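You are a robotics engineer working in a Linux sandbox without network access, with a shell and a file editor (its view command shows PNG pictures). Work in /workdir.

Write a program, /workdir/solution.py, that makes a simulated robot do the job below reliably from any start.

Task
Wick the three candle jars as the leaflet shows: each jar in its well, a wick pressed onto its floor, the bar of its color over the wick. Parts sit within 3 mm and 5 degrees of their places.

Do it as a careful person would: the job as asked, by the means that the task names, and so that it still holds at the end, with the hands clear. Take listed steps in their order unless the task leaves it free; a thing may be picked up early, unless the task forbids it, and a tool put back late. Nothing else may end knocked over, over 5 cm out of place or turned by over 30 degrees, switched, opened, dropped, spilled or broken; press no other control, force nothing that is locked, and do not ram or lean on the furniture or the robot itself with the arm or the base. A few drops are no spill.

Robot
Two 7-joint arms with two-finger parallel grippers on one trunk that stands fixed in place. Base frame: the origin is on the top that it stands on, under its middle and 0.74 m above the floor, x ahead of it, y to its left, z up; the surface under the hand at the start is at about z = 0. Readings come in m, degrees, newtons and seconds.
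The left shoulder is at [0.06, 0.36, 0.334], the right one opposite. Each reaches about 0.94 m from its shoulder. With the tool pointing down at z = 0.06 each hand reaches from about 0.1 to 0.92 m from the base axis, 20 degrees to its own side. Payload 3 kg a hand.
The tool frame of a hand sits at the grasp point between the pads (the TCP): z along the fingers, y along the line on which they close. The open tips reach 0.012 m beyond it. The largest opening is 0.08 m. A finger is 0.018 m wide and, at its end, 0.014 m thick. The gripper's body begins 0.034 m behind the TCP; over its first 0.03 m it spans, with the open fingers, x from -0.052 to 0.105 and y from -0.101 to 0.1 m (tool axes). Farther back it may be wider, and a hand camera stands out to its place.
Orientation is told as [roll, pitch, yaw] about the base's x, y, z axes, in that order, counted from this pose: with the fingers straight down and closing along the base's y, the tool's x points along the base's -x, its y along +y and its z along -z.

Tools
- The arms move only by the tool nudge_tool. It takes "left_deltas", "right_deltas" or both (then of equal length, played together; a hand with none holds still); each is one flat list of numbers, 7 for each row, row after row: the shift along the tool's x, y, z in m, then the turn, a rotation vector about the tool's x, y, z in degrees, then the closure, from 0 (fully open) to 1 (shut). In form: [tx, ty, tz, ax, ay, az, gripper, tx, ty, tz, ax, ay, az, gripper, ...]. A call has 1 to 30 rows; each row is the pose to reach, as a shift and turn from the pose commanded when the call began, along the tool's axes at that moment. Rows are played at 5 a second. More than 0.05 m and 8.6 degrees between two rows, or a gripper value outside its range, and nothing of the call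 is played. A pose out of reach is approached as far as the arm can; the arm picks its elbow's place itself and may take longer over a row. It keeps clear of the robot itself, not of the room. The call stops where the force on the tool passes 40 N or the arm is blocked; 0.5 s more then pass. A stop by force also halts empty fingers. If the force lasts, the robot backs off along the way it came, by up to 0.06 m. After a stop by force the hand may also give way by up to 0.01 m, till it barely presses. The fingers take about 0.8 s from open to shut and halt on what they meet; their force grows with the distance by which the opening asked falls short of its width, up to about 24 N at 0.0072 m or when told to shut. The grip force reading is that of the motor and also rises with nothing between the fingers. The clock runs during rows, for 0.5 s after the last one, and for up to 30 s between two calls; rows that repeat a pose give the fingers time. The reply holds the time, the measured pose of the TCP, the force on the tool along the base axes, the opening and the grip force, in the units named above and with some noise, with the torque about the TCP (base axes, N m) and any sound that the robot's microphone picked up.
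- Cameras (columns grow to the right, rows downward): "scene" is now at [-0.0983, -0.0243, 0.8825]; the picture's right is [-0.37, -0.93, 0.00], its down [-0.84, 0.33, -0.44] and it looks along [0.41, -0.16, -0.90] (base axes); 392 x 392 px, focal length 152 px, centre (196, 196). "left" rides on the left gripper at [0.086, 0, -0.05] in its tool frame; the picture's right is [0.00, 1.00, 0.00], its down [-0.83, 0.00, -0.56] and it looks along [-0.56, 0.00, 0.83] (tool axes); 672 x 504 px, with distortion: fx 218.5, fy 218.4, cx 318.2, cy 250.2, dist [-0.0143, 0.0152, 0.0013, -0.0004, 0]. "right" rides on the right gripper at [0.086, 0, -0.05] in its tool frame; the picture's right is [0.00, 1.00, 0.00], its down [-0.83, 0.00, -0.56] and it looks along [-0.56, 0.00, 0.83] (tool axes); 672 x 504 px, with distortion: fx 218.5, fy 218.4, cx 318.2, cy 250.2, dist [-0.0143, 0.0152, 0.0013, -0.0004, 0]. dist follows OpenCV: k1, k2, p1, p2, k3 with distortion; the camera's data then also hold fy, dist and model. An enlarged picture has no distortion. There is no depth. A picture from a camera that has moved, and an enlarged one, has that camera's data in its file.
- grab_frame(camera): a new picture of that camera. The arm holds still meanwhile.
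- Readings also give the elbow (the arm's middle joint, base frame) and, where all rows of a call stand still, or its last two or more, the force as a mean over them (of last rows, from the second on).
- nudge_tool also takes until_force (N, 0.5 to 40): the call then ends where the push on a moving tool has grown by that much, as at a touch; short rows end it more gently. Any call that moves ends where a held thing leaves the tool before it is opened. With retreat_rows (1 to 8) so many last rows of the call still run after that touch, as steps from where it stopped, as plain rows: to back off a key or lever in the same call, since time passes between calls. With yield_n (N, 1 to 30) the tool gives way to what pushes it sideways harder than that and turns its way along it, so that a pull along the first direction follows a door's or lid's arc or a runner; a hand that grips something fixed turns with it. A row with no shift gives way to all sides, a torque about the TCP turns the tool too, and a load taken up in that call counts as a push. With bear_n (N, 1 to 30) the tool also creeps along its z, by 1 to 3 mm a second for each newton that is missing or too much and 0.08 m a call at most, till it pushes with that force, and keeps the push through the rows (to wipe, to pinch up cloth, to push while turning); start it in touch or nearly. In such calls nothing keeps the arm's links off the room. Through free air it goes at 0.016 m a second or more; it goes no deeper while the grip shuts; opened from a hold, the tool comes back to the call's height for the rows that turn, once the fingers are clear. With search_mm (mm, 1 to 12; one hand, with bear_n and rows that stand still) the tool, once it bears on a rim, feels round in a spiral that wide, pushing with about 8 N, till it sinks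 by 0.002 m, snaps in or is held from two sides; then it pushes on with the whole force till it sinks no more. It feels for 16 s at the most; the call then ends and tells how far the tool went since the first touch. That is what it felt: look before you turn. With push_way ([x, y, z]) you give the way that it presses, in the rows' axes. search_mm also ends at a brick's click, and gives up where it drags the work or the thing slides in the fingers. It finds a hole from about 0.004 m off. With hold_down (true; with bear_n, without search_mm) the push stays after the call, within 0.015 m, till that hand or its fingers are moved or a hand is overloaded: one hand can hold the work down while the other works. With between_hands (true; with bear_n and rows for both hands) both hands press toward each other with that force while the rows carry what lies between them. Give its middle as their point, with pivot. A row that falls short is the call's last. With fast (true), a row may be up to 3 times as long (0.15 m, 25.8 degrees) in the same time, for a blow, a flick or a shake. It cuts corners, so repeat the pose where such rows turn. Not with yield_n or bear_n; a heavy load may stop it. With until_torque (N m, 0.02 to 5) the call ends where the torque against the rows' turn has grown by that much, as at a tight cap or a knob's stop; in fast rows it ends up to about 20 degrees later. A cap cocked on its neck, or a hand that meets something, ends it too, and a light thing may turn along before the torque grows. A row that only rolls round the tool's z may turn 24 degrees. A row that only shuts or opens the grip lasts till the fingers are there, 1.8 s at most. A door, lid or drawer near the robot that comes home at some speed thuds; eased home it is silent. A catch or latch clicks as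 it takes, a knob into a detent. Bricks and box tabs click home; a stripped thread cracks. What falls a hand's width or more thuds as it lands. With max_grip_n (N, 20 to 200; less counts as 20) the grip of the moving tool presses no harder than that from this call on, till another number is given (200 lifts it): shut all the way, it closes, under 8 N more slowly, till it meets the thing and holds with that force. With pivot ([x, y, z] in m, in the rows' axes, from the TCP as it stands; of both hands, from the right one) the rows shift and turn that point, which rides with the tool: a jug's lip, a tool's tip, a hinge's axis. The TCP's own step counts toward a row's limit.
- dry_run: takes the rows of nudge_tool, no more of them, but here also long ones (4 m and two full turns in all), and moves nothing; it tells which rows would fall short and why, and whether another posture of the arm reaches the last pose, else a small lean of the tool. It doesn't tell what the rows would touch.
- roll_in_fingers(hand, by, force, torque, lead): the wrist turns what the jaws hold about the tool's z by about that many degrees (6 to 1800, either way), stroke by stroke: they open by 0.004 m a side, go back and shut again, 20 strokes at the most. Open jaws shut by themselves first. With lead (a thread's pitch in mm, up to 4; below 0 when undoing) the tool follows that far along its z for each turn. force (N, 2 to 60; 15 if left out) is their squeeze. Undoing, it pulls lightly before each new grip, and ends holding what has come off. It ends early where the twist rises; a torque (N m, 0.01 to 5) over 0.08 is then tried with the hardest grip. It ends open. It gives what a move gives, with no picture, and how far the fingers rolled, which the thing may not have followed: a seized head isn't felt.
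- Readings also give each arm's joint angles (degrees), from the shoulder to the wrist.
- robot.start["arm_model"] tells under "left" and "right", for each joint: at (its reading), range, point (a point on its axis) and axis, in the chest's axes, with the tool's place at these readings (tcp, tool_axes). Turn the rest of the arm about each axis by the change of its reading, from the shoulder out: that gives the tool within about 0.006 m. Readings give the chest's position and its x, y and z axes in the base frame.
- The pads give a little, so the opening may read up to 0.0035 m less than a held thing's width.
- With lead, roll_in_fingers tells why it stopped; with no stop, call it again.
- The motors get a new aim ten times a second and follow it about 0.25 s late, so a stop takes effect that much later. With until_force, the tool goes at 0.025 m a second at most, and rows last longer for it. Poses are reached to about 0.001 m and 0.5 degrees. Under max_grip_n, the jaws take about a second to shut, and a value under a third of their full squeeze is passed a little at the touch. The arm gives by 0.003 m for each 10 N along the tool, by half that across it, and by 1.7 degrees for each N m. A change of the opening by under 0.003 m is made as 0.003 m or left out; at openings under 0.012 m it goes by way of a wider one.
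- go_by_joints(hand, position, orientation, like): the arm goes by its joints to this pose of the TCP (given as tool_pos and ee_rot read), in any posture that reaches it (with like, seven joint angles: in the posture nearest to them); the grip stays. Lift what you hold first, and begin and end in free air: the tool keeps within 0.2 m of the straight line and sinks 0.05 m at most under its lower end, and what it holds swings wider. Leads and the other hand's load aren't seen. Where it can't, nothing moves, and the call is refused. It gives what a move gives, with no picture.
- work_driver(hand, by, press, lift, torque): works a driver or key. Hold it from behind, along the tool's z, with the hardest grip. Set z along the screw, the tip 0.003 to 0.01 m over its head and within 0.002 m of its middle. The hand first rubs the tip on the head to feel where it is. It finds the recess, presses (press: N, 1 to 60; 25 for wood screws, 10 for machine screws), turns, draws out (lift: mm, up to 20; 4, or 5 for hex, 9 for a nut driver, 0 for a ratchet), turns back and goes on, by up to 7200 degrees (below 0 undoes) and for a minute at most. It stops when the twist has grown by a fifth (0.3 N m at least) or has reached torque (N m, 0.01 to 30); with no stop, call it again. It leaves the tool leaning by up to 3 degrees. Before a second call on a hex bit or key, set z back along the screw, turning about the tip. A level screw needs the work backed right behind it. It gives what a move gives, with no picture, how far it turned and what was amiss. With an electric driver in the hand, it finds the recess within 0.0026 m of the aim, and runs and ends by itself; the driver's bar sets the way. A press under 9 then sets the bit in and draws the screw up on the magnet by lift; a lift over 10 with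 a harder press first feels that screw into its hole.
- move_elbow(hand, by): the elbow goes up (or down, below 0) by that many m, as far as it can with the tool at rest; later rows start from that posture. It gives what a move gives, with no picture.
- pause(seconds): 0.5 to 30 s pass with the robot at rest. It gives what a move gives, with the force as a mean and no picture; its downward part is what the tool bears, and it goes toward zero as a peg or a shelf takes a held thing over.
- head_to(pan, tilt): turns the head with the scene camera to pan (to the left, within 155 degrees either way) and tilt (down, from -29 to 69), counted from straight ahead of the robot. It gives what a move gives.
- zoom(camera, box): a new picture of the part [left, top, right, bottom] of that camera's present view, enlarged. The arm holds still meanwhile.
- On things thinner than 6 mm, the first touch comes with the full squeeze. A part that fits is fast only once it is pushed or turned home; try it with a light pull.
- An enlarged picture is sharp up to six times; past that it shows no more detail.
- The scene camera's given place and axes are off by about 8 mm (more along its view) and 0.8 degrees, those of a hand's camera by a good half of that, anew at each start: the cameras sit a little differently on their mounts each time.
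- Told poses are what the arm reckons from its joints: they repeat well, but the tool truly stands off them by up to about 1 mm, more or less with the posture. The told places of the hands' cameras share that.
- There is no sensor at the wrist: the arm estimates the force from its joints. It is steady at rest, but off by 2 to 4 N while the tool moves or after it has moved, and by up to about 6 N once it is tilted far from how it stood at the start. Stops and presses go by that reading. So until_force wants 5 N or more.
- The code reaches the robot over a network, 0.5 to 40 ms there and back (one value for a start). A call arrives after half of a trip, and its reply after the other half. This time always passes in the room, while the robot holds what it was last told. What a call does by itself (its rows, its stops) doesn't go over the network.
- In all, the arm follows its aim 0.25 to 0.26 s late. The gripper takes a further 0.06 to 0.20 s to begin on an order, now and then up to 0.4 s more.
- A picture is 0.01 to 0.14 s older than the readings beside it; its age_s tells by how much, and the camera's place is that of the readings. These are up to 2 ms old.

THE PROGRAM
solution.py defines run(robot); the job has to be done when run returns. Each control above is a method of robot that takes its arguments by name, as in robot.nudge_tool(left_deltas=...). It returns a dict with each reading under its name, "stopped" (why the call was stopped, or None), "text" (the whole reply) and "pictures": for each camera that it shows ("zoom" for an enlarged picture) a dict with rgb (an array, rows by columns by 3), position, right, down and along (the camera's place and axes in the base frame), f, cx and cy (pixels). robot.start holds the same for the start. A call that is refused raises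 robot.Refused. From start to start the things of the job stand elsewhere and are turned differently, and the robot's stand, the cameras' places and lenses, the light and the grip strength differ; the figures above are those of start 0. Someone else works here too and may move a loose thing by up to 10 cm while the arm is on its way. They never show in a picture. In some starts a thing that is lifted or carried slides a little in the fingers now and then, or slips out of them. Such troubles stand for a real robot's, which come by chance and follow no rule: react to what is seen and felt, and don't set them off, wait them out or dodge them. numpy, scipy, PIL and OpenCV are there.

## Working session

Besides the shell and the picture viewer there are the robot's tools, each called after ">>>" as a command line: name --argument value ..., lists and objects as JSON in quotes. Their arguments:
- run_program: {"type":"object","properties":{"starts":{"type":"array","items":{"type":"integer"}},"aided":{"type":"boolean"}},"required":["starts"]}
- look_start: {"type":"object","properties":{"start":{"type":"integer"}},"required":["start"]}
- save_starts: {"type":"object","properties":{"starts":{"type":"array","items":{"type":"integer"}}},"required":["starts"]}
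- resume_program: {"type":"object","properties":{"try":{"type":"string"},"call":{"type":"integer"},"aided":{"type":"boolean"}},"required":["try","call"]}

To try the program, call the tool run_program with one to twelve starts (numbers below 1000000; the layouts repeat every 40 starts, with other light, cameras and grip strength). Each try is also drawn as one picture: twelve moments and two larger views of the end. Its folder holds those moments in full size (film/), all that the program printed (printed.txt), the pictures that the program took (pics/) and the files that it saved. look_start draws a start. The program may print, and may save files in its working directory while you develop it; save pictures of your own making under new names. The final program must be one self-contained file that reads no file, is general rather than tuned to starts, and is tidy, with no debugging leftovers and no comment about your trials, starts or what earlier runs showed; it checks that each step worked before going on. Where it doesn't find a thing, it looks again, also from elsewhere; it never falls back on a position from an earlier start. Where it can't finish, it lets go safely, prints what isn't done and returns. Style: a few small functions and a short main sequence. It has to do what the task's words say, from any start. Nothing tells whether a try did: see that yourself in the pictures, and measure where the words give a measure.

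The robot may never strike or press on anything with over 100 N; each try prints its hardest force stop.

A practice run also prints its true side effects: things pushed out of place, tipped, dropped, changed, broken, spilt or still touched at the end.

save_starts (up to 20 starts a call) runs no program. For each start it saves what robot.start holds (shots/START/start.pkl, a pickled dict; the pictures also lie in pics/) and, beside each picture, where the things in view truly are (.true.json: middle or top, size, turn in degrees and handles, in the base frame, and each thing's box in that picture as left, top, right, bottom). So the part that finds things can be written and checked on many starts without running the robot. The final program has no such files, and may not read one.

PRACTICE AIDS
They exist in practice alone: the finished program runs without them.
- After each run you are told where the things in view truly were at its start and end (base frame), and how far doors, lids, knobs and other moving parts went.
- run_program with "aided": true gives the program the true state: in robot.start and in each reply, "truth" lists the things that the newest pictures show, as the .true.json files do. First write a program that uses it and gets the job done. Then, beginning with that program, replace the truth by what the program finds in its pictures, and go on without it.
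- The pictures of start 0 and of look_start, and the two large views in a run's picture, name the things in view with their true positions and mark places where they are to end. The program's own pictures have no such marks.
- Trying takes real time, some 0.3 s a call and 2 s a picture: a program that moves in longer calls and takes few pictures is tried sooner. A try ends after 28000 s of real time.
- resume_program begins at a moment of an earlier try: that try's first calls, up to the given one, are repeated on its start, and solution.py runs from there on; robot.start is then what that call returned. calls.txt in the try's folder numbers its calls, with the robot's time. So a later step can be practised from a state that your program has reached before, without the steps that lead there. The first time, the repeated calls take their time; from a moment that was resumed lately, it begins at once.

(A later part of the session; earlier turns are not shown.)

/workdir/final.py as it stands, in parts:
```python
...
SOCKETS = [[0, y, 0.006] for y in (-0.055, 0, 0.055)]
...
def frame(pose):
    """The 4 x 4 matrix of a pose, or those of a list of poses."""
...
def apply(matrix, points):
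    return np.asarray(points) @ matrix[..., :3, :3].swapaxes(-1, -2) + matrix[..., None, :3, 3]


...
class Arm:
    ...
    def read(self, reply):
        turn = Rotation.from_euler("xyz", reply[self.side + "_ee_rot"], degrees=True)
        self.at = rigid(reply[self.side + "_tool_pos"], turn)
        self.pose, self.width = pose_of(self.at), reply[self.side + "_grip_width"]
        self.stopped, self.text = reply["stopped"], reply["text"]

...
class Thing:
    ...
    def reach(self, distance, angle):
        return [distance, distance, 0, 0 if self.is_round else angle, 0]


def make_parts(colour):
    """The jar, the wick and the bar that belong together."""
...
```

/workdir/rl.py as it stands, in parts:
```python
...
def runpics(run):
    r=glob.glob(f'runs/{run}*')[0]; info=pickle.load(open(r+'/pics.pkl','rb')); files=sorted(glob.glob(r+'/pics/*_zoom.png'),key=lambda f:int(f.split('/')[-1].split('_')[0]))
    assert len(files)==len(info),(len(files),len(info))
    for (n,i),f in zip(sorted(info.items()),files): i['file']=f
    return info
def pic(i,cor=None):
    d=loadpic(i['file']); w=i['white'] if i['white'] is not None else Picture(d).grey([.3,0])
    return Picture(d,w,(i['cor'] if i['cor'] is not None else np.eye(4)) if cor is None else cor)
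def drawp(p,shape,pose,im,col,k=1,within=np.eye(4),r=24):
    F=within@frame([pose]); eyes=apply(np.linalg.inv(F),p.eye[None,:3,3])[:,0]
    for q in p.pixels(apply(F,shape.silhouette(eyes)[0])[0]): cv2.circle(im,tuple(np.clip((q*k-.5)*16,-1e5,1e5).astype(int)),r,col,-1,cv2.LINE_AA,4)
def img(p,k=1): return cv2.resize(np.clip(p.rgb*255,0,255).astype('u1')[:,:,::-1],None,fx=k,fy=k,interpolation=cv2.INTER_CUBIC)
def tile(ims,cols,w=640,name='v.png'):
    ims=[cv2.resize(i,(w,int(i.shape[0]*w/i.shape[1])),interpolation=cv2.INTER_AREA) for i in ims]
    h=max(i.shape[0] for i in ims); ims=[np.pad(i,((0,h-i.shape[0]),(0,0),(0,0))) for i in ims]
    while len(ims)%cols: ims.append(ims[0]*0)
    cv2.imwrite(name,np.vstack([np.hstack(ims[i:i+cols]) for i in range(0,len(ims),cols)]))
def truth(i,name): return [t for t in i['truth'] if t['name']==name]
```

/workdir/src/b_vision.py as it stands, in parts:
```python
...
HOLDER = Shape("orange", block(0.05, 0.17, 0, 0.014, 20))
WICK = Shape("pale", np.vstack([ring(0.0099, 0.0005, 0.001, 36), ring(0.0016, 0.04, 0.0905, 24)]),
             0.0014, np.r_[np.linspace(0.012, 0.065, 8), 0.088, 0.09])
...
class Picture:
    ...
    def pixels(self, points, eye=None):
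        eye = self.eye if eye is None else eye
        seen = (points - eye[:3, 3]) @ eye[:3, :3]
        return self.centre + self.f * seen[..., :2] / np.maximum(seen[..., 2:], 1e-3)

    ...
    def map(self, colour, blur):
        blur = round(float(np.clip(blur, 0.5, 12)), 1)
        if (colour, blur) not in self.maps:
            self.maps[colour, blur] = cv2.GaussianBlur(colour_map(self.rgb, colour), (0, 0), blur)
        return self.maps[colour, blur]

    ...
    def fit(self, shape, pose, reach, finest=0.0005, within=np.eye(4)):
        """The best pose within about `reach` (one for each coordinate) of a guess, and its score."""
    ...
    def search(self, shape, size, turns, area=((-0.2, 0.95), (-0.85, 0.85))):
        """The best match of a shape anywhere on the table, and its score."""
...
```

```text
[50 44s]   dry right hand would fall short: row 23, 24, 25, 26, 27, 28, 29, 30 (row 23: the arm would meet the other arm; short by 0.009 m and 2.0 degrees; another posture of the arm reaches the last pose)
[51 44s]   dry right hand would fall short: row 23, 24, 25, 26, 27, 28, 29, 30 (row 23: the arm would meet the other arm; short by 0.036 m and 7.0 degrees; another posture of the arm reaches the last pose)
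[55 62s] survey [0.3061 0.0825 0.2505] orange jar e[ 2.2 -1.2 -0.5] | green jar e[ 2.5 -1.4 -0.5] | blue jar e[-0.3 -2.5 -0.5] | orange bar e[-2.3 -0.2 -0.5]y-6.1
[58 67s] survey [ 0.0897 -0.1154  0.2205] orange bar e[-178.8  216.3   -0.5]y61.5
Stopped: not found: green wick, blue wick, orange wick. Not done: orange jar, green jar, blue jar, orange wick, green wick, blue wick, orange bar, green bar, blue bar
[59 70s] end real 170 s, cpu 21 s

start 11: the program ran to its end; ended at 339 s after 330 calls; force stops 0; side effects: none; picture: runs/014_start11/film.png
truly, at the start (base frame, m): orange candle jar middle [0.175, 0.04, 0.023], turned -59.0 degrees; orange centering bar middle [0.492, -0.288, 0.008], turned 141.0 degrees; green candle jar middle [0.318, -0.128, 0.029], turned -58.0 degrees; green centering bar middle [0.461, -0.223, 0.008], turned -141.0 degrees; blue candle jar middle [0.218, -0.083, 0.035], turned 144.0 degrees; blue centering bar middle [0.399, -0.55, 0.008], turned 104.0 degrees; wick middle [0.533, -0.376, 0.052], turned -27.0 degrees; wick middle [0.582, -0.401, 0.052], turned -27.0 degrees; wick middle [0.631, -0.426, 0.052], turned -27.0 degrees; leaflet middle [0.597, -0.097, 0.133], turned -40.0 degrees; wick holder middle [0.582, -0.401, 0.007], turned -27.0 degrees
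truly, at the end (base frame, m): orange candle jar middle [0.239, -0.221, 0.033], turned -89.0 degrees; orange centering bar middle [0.492, -0.288, 0.008], turned 141.0 degrees; green candle jar middle [0.318, -0.128, 0.029], turned -58.0 degrees; green centering bar middle [0.461, -0.223, 0.008], turned -141.0 degrees; blue candle jar middle [0.218, -0.083, 0.035], turned 144.0 degrees; blue centering bar middle [0.399, -0.55, 0.008], turned 104.0 degrees; wick middle [0.533, -0.376, 0.052], turned -27.0 degrees; wick middle [0.582, -0.401, 0.052], turned -27.0 degrees; wick middle [0.631, -0.426, 0.052], turned -27.0 degrees; leaflet middle [0.597, -0.097, 0.133], turned -40.0 degrees
-0.5]y-0.1
[288 296s] survey [ 0.3185 -0.128   0.1082] blue jar e[ 0.2 -0.  -0.5] | orange bar e[ 0.7 -1.2 -0.5]y-1.4 | green bar e[ 0.6 -0.5 -0.5]y0.3
[291 299s] survey [ 0.4026 -0.0517  0.2203] green jar e[ 0.2 -0.  -0.5] | blue jar e[-0.3 -0.  -0.5] | orange bar e[ 1.1  0.3 -0.5]y0.6 | green bar e[ 0.5 -0.7 -0.5]y-0.5
Trying again: the green jar does not keep its place.
[295 303s] survey [ 0.4033 -0.0522  0.2199] green jar e[ 0.1 -0.  -0.5] | blue jar e[-0.  -0.1 -0.5] | orange bar e[ 1.3  0.2 -0.5]y0.0 | green bar e[ 0.8 -0.5 -0.5]y-0.5
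[298 306s] survey [ 0.3177 -0.1279  0.1078] blue jar e[ 0.4 -0.3 -0.5] | orange bar e[ 0.8 -1.2 -0.5]y-1.4 | green bar e[ 0.5 -0.8 -0.5]y0.5
[301 308s] survey [ 0.4021 -0.0525  0.2206] green jar e[ 0.3  0.3 -0.5] | blue jar e[-0.   0.4 -0.5] | orange bar e[ 1.3  0.8 -0.5]y-0.3 | green bar e[ 0.6 -0.3 -0.5]y-0.4
[304 311s] survey [ 0.3182 -0.1282  0.1073] blue jar e[-0.  -0.1 -0.5] | orange bar e[ 0.3 -1.  -0.5]y-1.3 | green bar e[ 0.3 -0.6 -0.5]y0.1
[307 314s] survey [ 0.4031 -0.0519  0.2203] green jar e[ 0.3  0.1 -0.5] | blue jar e[-0.3  0.1 -0.5] | orange bar e[ 1.3  0.3 -0.5]y0.0 | green bar e[ 0.5 -0.3 -0.5]y-0.8
[310 318s] survey [ 0.3185 -0.1282  0.1081] blue jar e[ 0.3 -0.2 -0.5] | orange bar e[ 0.7 -1.1 -0.5]y-1.4 | green bar e[ 0.6 -0.6 -0.5]y-0.1
[313 321s] survey [ 0.4026 -0.0518  0.2202] green jar e[ 0.4  0.  -0.5] | blue jar e[-0.1  0.1 -0.5] | orange bar e[ 1.4  0.3 -0.5]y-0.1 | green bar e[ 0.5 -0.6 -0.5]y-0.1
[316 324s] survey [ 0.3182 -0.1283  0.1085] blue jar e[ 0.3 -0.1 -0.5] | orange bar e[ 0.8 -1.1 -0.5]y-1.3 | green bar e[ 0.6 -0.8 -0.5]y-0.3
[319 327s] survey [ 0.4023 -0.0521  0.2196] green jar e[ 0.3  0.1 -0.5] | blue jar e[-0.2  0.1 -0.5] | orange bar e[ 1.1  0.5 -0.5]y-0.4 | green bar e[ 0.6 -0.2 -0.5]y-0.5
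[322 330s] survey [ 0.3178 -0.128   0.1081] blue jar e[ 0.1 -0.1 -0.5] | orange bar e[ 0.7 -1.1 -0.5]y-1.3 | green bar e[ 0.5 -0.6 -0.5]y0.2
[325 333s] survey [ 0.4026 -0.0519  0.2203] green jar e[ 0.4  0.1 -0.5] | blue jar e[-0.   0.1 -0.5] | orange bar e[ 1.4  0.3 -0.5]y-0.2 | green bar e[ 0.6 -0.5 -0.5]y-1.1
Trying again: the green jar does not keep its place.
[329 336s] survey [ 0.4021 -0.0521  0.22  ] green jar e[ 0.2 -0.  -0.5] | blue jar e[-0.4 -0.  -0.5] | orange bar e[ 1.2  0.4 -0.5]y-0.2 | green bar e[ 0.5 -0.5 -0.5]y-0.8
Stopped: too many mishaps. Not done: green jar, blue jar, orange wick, green wick, blue wick, orange bar, green bar, blue bar
[330 338s] end real 763 s, cpu 84 s

start 12: the program ran to its end; ended at 413 s after 338 calls; force stops 0; side effects: none; picture: runs/014_start12/film.png
truly, at the start (base frame, m): orange candle jar middle [0.513, 0.329, 0.023], turned -156.0 degrees; orange centering bar middle [0.312, 0.064, 0.008], turned 29.0 degrees; green candle jar middle [0.415, 0.253, 0.029], turned -46.0 degrees; green centering bar middle [0.047, 0.174, 0.008], turned 147.0 degrees; blue candle jar middle [0.403, 0.443, 0.035], turned -74.0 degrees; blue centering bar middle [0.373, 0.179, 0.008], turned -26.0 degrees; leaflet middle [0.598, 0.102, 0.133], turned -147.0 degrees
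truly, at the end (base frame, m): orange candle jar middle [0.345, 0.327, 0.033], turned -141.0 degrees; orange centering bar middle [0.345, 0.327, 0.057], turned 44.0 degrees; green candle jar middle [0.281, 0.264, 0.039], turned -31.0 degrees; green centering bar middle [0.281, 0.264, 0.069], turned -136.0 degrees; blue candle jar middle [0.213, 0.195, 0.045], turned -131.0 degrees; blue centering bar middle [0.373, 0.179, 0.008], turned -26.0 degrees; wick middle [0.345, 0.327, 0.063], turned -85.0 degrees; wick middle [0.281, 0.264, 0.063], turned -115.0 degrees; wick middle [0.213, 0.195, 0.063], turned -115.0 degrees; wick holder middle [0.181, -0.005, 0.007], turned -145.0 degrees; leaflet middle [0.598, 0.102, 0.133], turned -147.0 degrees
      -0.015  -179.9156   47.9996]
[287 344s] hold slide [-0.0001  0.     -0.0005  0.      1.    ] score 0.97 e[-0.5  0.5 -0.2]y0.1 at [  0.3476   0.3244   0.1424 -45.1744  48.1   ]
[290 346s] hold slide [-0.0002  0.     -0.      0.      0.    ] score 0.97 e[-0.  -0.6  0.5]y1.0 TILT 1 at [  0.348    0.3233   0.1311 -45.3     48.9   ]
[296 355s]   nudge {'until_force': 6} [0.3479, 0.3237, 0.0675] [0.3, 49.4, -45.1] w 0.058 F [0.7, 0.4, 1.2] [] stopped in row 5 (left hand): the force on the tool changed by as much as was asked; the commanded pose now li
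[296 355s] seated, off mm [ 0.2 -0.1  0.5]
[299 357s] HOME orange bar off mm [ 0.  -0.3  0.  -0.7] score 0.96 e[-0.4 -0.3 -0.5]y0.4
[302 365s] survey [0.0382 0.1795 0.0773] green bar e[ 1.  -0.2 -0.5]y-0.6
[302 365s] grip green bar [  0.038    0.1804   0.018  326.4375  39.    ] polar [  0.1809 -96.9939   0.018   63.4314  39.    ] merit 0.005081729307963461
[308 372s] taken green bar [ 0.0475  0.1738  0.     57.5625  0.    ] score 0.97 e[ 0.5 -0.2 -0.5]y0.6 w 0.0194 hold [ 0.0205  0.     -0.0069 89.9998 -0.0781]
[311 379s]   nudge {'until_force': 6} [0.1963, -0.0954, 0.0212] [0.0, 38.8, 18.0] w 0.0194 F [-0.9, -1.2, 2.1] [] stopped in row 11 (left hand): the force on the tool changed by as much as was asked; the commanded pose now l
[313 382s] made room [  0.2074  -0.0918   0.003  107.9998  -0.    ]
[316 386s] survey [ 0.208  -0.0959  0.0811] green bar e[0.2 0.1 2.5]y-0.2
[316 386s] grip green bar [  0.2095  -0.0957   0.021  287.8436  30.    ] polar [  0.4796 -71.8411   0.021   -0.3153  30.    ] merit 0.013999986083097235
[324 395s] taken green bar [  0.2078  -0.0902   0.003  108.1248   0.    ] score 0.93 e[-0.2  1.8  2.5]y0.1 w 0.0637 hold [   0.0061    0.       -0.0181 -179.8919   30.0003]
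[327 400s] hold slide [-0.002   0.     -0.0035  0.      0.    ] score 0.90 e[ 0.2 -0.6 -0.7]y0.1 at [  0.2835   0.2611   0.144  -44.9503  30.2   ]
[330 402s] hold slide [-0.0005  0.0004  0.      0.      1.    ] score 0.91 e[-0.3 -1.2 -0.4]y0.1 at [  0.282    0.262    0.1353 -44.9503  30.2   ]
[334 409s]   nudge {'until_force': 6} [0.2831, 0.2628, 0.0829] [-0.2, 30.8, -45.1] w 0.0637 F [-0.2, 0.9, 2.3] [] stopped in row 6 (left hand): the force on the tool changed by as much as was asked; the commanded pose now li
[334 409s] seated, off mm [ 0.7  0.2 -0.3]
[337 411s] HOME green bar off mm [ 0.2  0.2  0.  -0.6] score 0.91 e[ 0.3 -0.4 -0.5]y0.5
Stopped: too many mishaps. Not done: blue bar
[338 412s] end real 895 s, cpu 48 s

start 13: the program ran to its end; ended at 273 s after 246 calls; force stops 0; side effects: none; picture: runs/014_start13/film.png
truly, at the start (base frame, m): orange candle jar middle [0.503, 0.439, 0.023], turned 32.0 degrees; orange centering bar middle [0.288, -0.164, 0.008], turned -28.0 degrees; green candle jar middle [0.444, 0.386, 0.029], turned 24.0 degrees; green centering bar middle [0.322, 0.123, 0.008], turned 24.0 degrees; blue candle jar middle [0.498, 0.291, 0.035], turned -45.0 degrees; blue centering bar middle [0.104, 0.021, 0.008], turned 99.0 degrees; leaflet middle [0.525, 0.034, 0.133], turned -142.0 degrees; wick holder middle [0.194, -0.02, 0.007], turned -141.0 degrees
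truly, at the end (base frame, m): orange candle jar middle [0.345, 0.328, 0.033], turned 17.0 degrees; orange centering bar middle [0.288, -0.164, 0.008], turned -28.0 degrees; green candle jar middle [0.281, 0.264, 0.039], turned -35.0 degrees; green centering bar middle [0.322, 0.123, 0.008], turned 24.0 degrees; blue candle jar middle [0.212, 0.195, 0.045], turned -86.0 degrees; blue centering bar middle [0.104, 0.021, 0.008], turned 99.0 degrees; wick middle [0.345, 0.328, 0.063], turned -97.0 degrees; wick middle [0.281, 0.264, 0.063], turned -110.0 degrees; wick middle [0.212, 0.195, 0.063], turned -107.0 degrees; wick holder middle [0.194, -0.02, 0.007], turned -141.0 degrees
f the arm reaches the last pose)
[230 249s]   dry left hand would fall short: row 23, 24, 25, 26, 27, 28, 29, 30 (row 23: the arm would meet the other arm; short by 0.017 m and 3.0 degrees; another posture of the arm reaches the last pose)
[231 249s]   dry left hand would fall short: row 23, 24, 25, 26, 27, 28, 29, 30 (row 23: the arm would meet the other arm; short by 0.01 m and 2.0 degrees; another posture of the arm reaches the last pose)
[232 249s]   dry left hand would fall short: row 22, 23, 24, 25, 26, 27, 28, 29, 30 (row 22: the arm would meet the other arm; short by 0.018 m and 4.0 degrees; another posture of the arm reaches the last pose)
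[233 249s]   dry left hand would fall short: row 26, 27, 28 (row 26: the arm would meet the other arm; short by 0.026 m and 4.0 degrees; no clear posture reaches the last pose from here; it does with the tool turned by [14.0, 0.0, -5.0] degrees about the base axes)
[234 249s]   dry left hand would fall short: row 25, 26, 27, 28, 29, 30 (row 25: the arm would meet the other arm; short by 0.01 m and 1.0 degrees; no clear posture reaches the last pose from here; it does with the tool turned by [14.0, 0.0, -5.0] degrees about the base axes)
[235 249s]   dry left hand would fall short: row 25, 26, 27, 28, 29, 30 (row 25: the arm would meet the other arm; short by 0.027 m and 5.0 degrees; another posture of the arm reaches the last pose)
[236 249s]   dry left hand would fall short: row 23, 24, 25, 26, 27, 28, 29, 30 (row 23: the arm would meet the other arm; short by 0.017 m and 3.0 degrees; another posture of the arm reaches the last pose)
[237 249s]   dry left hand would fall short: row 24, 25, 26, 27, 28, 29, 30 (row 24: the arm would meet the other arm; short by 0.019 m and 3.0 degrees; no clear posture reaches the last pose from here; it does with the tool turned by [4.0, -12.0, -8.0] degrees about the base 
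[238 249s]   dry left hand would fall short: row 24, 25, 26, 27, 28, 29, 30 (row 24: the arm would meet the other arm; short by 0.018 m and 3.0 degrees; no clear posture reaches the last pose from here; it does with the tool turned by [4.0, -12.0, -8.0] degrees about the base 
[242 266s] survey [ 0.3066 -0.0826  0.2888] orange bar e[ 1.9  1.4 -0.5]y1.2 | green bar e[ 0.7  0.1 -0.5]y0.3 | blue bar e[ 0.3  1.6 -0.5]y-1.4
[245 271s] survey [0.0894 0.1154 0.2194] blue bar e[-0.7  1.  -0.5]y-0.5
Stopped: not found: blue wick. Not done: blue wick, orange bar, green bar, blue bar
[246 273s] end real 664 s, cpu 39 s
```

```bash
cd /workdir; cat > t15.py <<'EOF'
from rl import *
ims=[]
for run,n,c in (('014_start3',424,'green'),('014_start4',269,'blue'),('014_start6',224,'blue'),('014_start11',288,'green')):
    I=runpics(run); i=I[n]; p=pic(i); jar=make_parts(c)[0]; t=truth(i,c+' candle jar')[0]
    pose=np.r_[t['centre'][:2],0,0,0]
    q,s=p.fit(jar.shape,pose,jar.reach(.006,5)); print(run,q,s,p.fit(jar.detail,pose,jar.reach(.006,5)), i['white'])
    im=img(p); drawp(p,jar.shape,q,im,(0,0,255),1,r=16); 
    m=cv2.cvtColor(np.clip(p.map(c,.5)*60,0,255).astype('u1'),cv2.COLOR_GRAY2BGR)
    ims+= [im[130:400,180:480],m[130:400,180:480]]
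tile(ims,4,400)
EOF
python3 t15.py
```

```text
014_start3 [ 0.3827 -0.268   0.      0.      0.    ] 0.5217444 (array([ 0.3858, -0.2658,  0.    ,  0.    ,  0.    ]), np.float32(0.9171127)) [225.9375 218.0625 208.1875]
014_start4 [ 0.3795 -0.2601  0.      0.      0.    ] 0.519255 (array([ 0.3798, -0.2602,  0.    ,  0.    ,  0.    ]), np.float32(0.917767)) [282.082  254.3926 230.125 ]
014_start6 [0.3066 0.4939 0.     0.     0.    ] 0.5808674 (array([0.3068, 0.4938, 0.    , 0.    , 0.    ]), np.float32(0.86722916)) [266.3252 260.0781 245.1504]
014_start11 [ 0.3186 -0.1278  0.      0.      0.    ] 0.56159776 (array([ 0.3184, -0.1281,  0.    ,  0.    ,  0.    ]), np.float32(0.81110317)) [214.8066 216.1309 209.1055]
```

View /workdir/v.png

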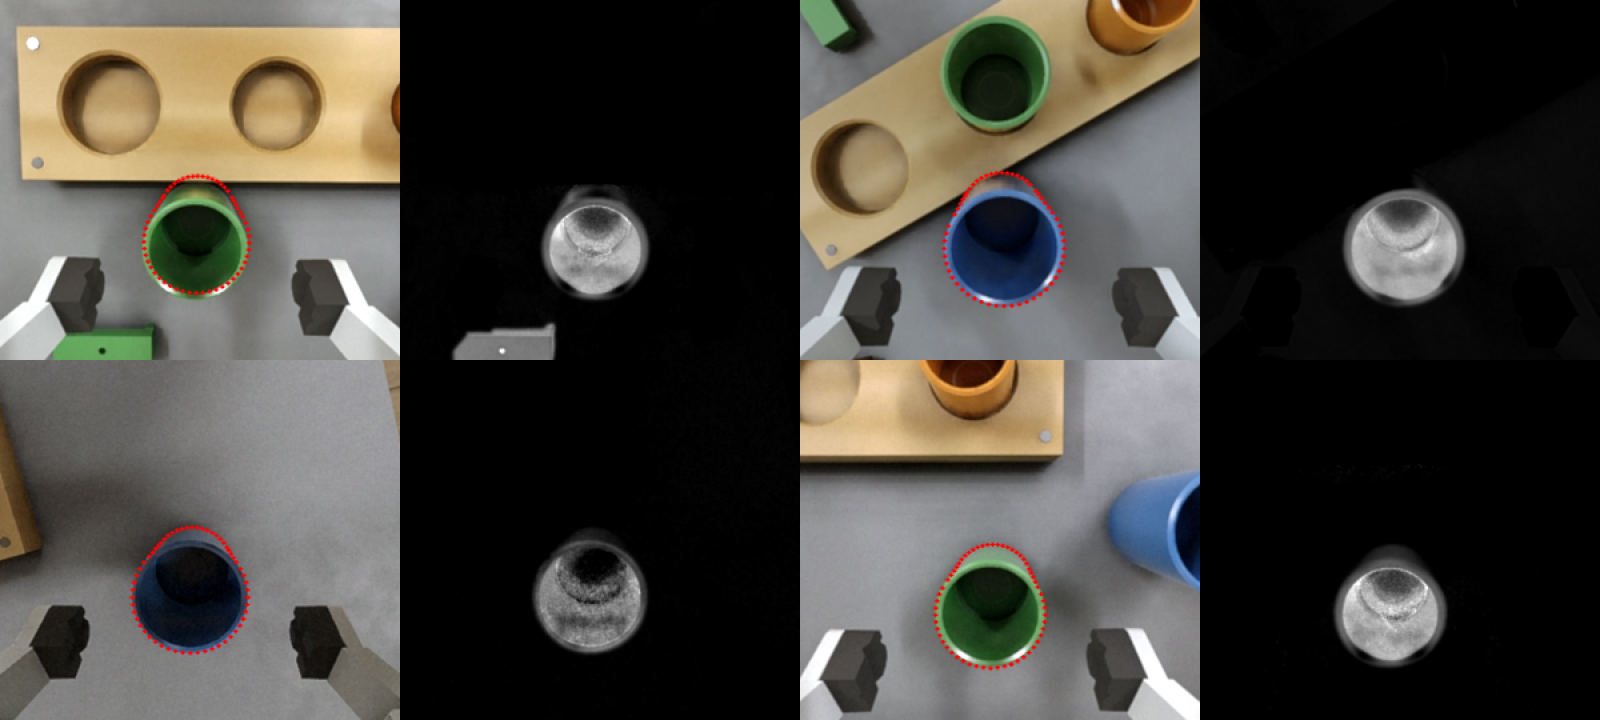

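```bash
cd /workdir; grep -v dry runs/014_start13/printed.txt | cut -c1-260 | sed -n '/HOME green wick/,$p' | head -20; cat > t16.py <<'EOF'
from rl import *
ims=[]
def wickscores(run,n):
    I=runpics(run); i=I[n]; p=pic(i); t=truth(i,'wick holder')[0]
    pose=np.r_[t['centre'][:2],0,t['yaw']+90,0]
    q,s=p.fit(HOLDER,pose,[.006,.006,0,5,0]); r=p.search(HOLDER,.05,range(0,180,12))
    print(run,n,pose,q,s,r,[np.round(p.fit(WICK,[*k,0,0],[.003,.003,0,0,0])[1],2) for k in apply(frame(q),SOCKETS)])
    c=p.pixels(np.r_[pose[:2],.02]).astype(int); im=img(p); m=cv2.cvtColor(np.clip(p.map('orange',.5)*60,0,255).astype('u1'),cv2.COLOR_GRAY2BGR)
    for a in (im,m): ims.append(np.pad(a,((200,200),(200,200),(0,0)))[c[1]+100:c[1]+300,c[0]+80:c[0]+320])
wickscores('014_start9',27); wickscores('014_start10',27)
import sys
I=runpics('014_start13'); txt=open('runs/014_start13/printed.txt').read()
n=int(re.search(r'\[(\d+) \d+s\] HOME green wick',txt)[1]); n=min(k for k in I if k>n); wickscores('014_start13',n)
I=runpics('014_start10'); ims.append(img(pic(I[58]))); 
tile(ims,4,400)
EOF
python3 t16.py
```

```text
[149 164s] HOME green wick off mm [ 0.7 -0.1  0.   0. ] score 0.87 e[ 0.2  0.8 -0.8]
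[152 168s] survey [ 0.1502 -0.0542  0.1472] blue wick e[-0.   0.2 -0.8] | green bar e[-0.2  0.1 -0.5]y-0.0 | blue bar e[-0.1  0.5 -0.5]y-1.3
[152 168s] grip blue wick [  0.151   -0.0538   0.088  285.      30.    ] polar [  0.4237 -77.6005   0.088    2.6005  30.    ] merit 0.013999053280660973
[158 175s] taken blue wick [  0.1508  -0.0534   0.006  285.       0.    ] score 0.89 e[-0.2  0.6 -0.7] w 0.0024 hold [  0.041    0.      -0.0703  -0.1725 -30.4011]
[161 178s] hold slide [-0.0018  0.0004  0.0055  0.     -1.    ] score 0.80 e[-1.6  3.3  4.5] at [  0.2118   0.1956   0.1781 -45.1036  30.6006]
[164 183s] hold slide [ 0.0004 -0.0004 -0.      0.      0.    ] score 0.69 e[-1.9  2.4  5. ] TILT 1 at [  0.213    0.1933   0.1036 -45.1518  31.2   ]
[166 185s]   nudge {'until_force': 7} [0.2132, 0.1944, 0.0991] [0.3, 31.6, -45.0] w 0.0024 F [0.8, -0.6, -0.7] ['heard: snap'] stopped in row 2 (left hand): the force on the tool changed by as much as was asked; the commanded pose now li
[168 186s] hold slide [ 0.0002  0.     -0.      0.      0.    ] score 0.65 e[-2.3  1.8  4.3] TILT 1 at [  0.2134   0.1935   0.1679 -45.1568  31.5003]
[170 190s]   nudge {'until_force': 6} [0.2133, 0.1943, 0.1088] [0.0, 31.2, -45.1] w 0.0024 F [-1.3, -0.4, -1.4] [] stopped in row 7 (left hand): the force on the tool changed by as much as was asked; the commanded pose now li
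[171 190s] hold slide [-0.0003  0.     -0.001   0.      0.5   ] score 0.69 e[-1.5  2.1  4.2] TILT 1 at [  0.2133   0.1943   0.1088 -45.1     31.2   ]
[173 192s]   nudge {'until_force': 7} [0.213, 0.1939, 0.0989] [0.3, 31.1, -44.9] w 0.0024 F [-0.5, 0.6, 2.2] [] stopped in row 2 (left hand): the force on the tool changed by as much as was asked; the commanded pose now li
[175 194s] hold slide [-0.0005  0.     -0.001   0.      0.5   ] score 0.69 e[-1.3  1.6  3.4] TILT 1 at [  0.2133   0.1948   0.169  -45.1511  30.7   ]
[178 198s] hold slide [ 0.0004  0.0004 -0.0005  0.      0.    ] score 0.69 e[-1.   1.4  1.9] TILT 1 at [  0.213    0.1946   0.104  -45.0509  30.6   ]
[181 201s]   nudge {'until_force': 6} [0.2121, 0.1946, 0.0986] [0.3, 30.3, -45.0] w 0.0024 F [1.6, -0.3, 0.5] [] stopped in row 3 (left hand): the force on the tool changed by as much as was asked; the commanded pose now li
[182 202s]   nudge {'until_force': 10} [0.2122, 0.1946, 0.0986] [0.3, 30.3, -45.0] w 0.0024 F [0.9, -0.4, 0.9] [] stopped in row 4 (left hand): the force on the tool changed by as much as was asked; the commanded pose now li
[183 203s]   nudge {'until_force': 15} [0.2123, 0.1945, 0.0986] [0.3, 30.3, -45.0] w 0.0024 F [0.5, 0.4, 1.5] [] stopped in row 5 (left hand): the force on the tool changed by as much as was asked; the commanded pose now li
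[184 205s]   nudge {'until_force': 22} [0.2129, 0.194, 0.0988] [0.3, 30.3, -45.0] w 0.0024 F [0.6, -0.2, 0.4] [] stopped in row 6 (left hand): the force on the tool changed by as much as was asked; the commanded pose now li
[186 206s] hold slide [-0.0009  0.      0.      0.      0.5   ] score 0.72 e[-1.2  2.3  2.7] TILT 1 at [  0.2119   0.1951   0.1698 -45.1514  30.3003]
[189 210s] hold slide [ 0.0003 -0.0004 -0.0005  0.      0.5   ] score 0.73 e[-1.5  1.8  1.7] at [  0.2124   0.1949   0.1054 -45.1     29.7   ]
[192 214s]   nudge {'until_force': 6} [0.2124, 0.1956, 0.0985] [0.2, 29.3, -45.0] w 0.0024 F [0.0, -0.1, 0.8] [] stopped in row 4 (left hand): the force on the tool changed by as much as was asked; the commanded pose now li
014_start9 27 [ 0.54  -0.471  0.    49.     0.   ] [ 0.5407 -0.4705  0.     48.7656  0.    ] 0.56841856 (array([ 0.5407, -0.4706,  0.    , 48.875 ,  0.    ]), np.float32(0.56817335)) [np.float32(0.56), np.float32(0.72), np.float32(0.84)]
014_start10 27 [ 0.558 -0.501  0.    16.     0.   ] [ 0.5579 -0.5024  0.     15.5312  0.    ] 0.48552546 (array([ 0.5579, -0.5023,  0.    , 15.5   ,  0.    ]), np.float32(0.48531815)) [np.float32(0.67), np.float32(0.62), np.float32(0.76)]
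014_start13 152 [  0.194  -0.02    0.    -51.      0.   ] [  0.1935  -0.0194   0.     -50.8438   0.    ] 0.7206396 (array([  0.1934,  -0.0195,   0.    , 129.125 ,   0.    ]), np.float32(0.71977895)) [np.float32(0.89), np.float32(0.09), np.float32(0.16)]
```

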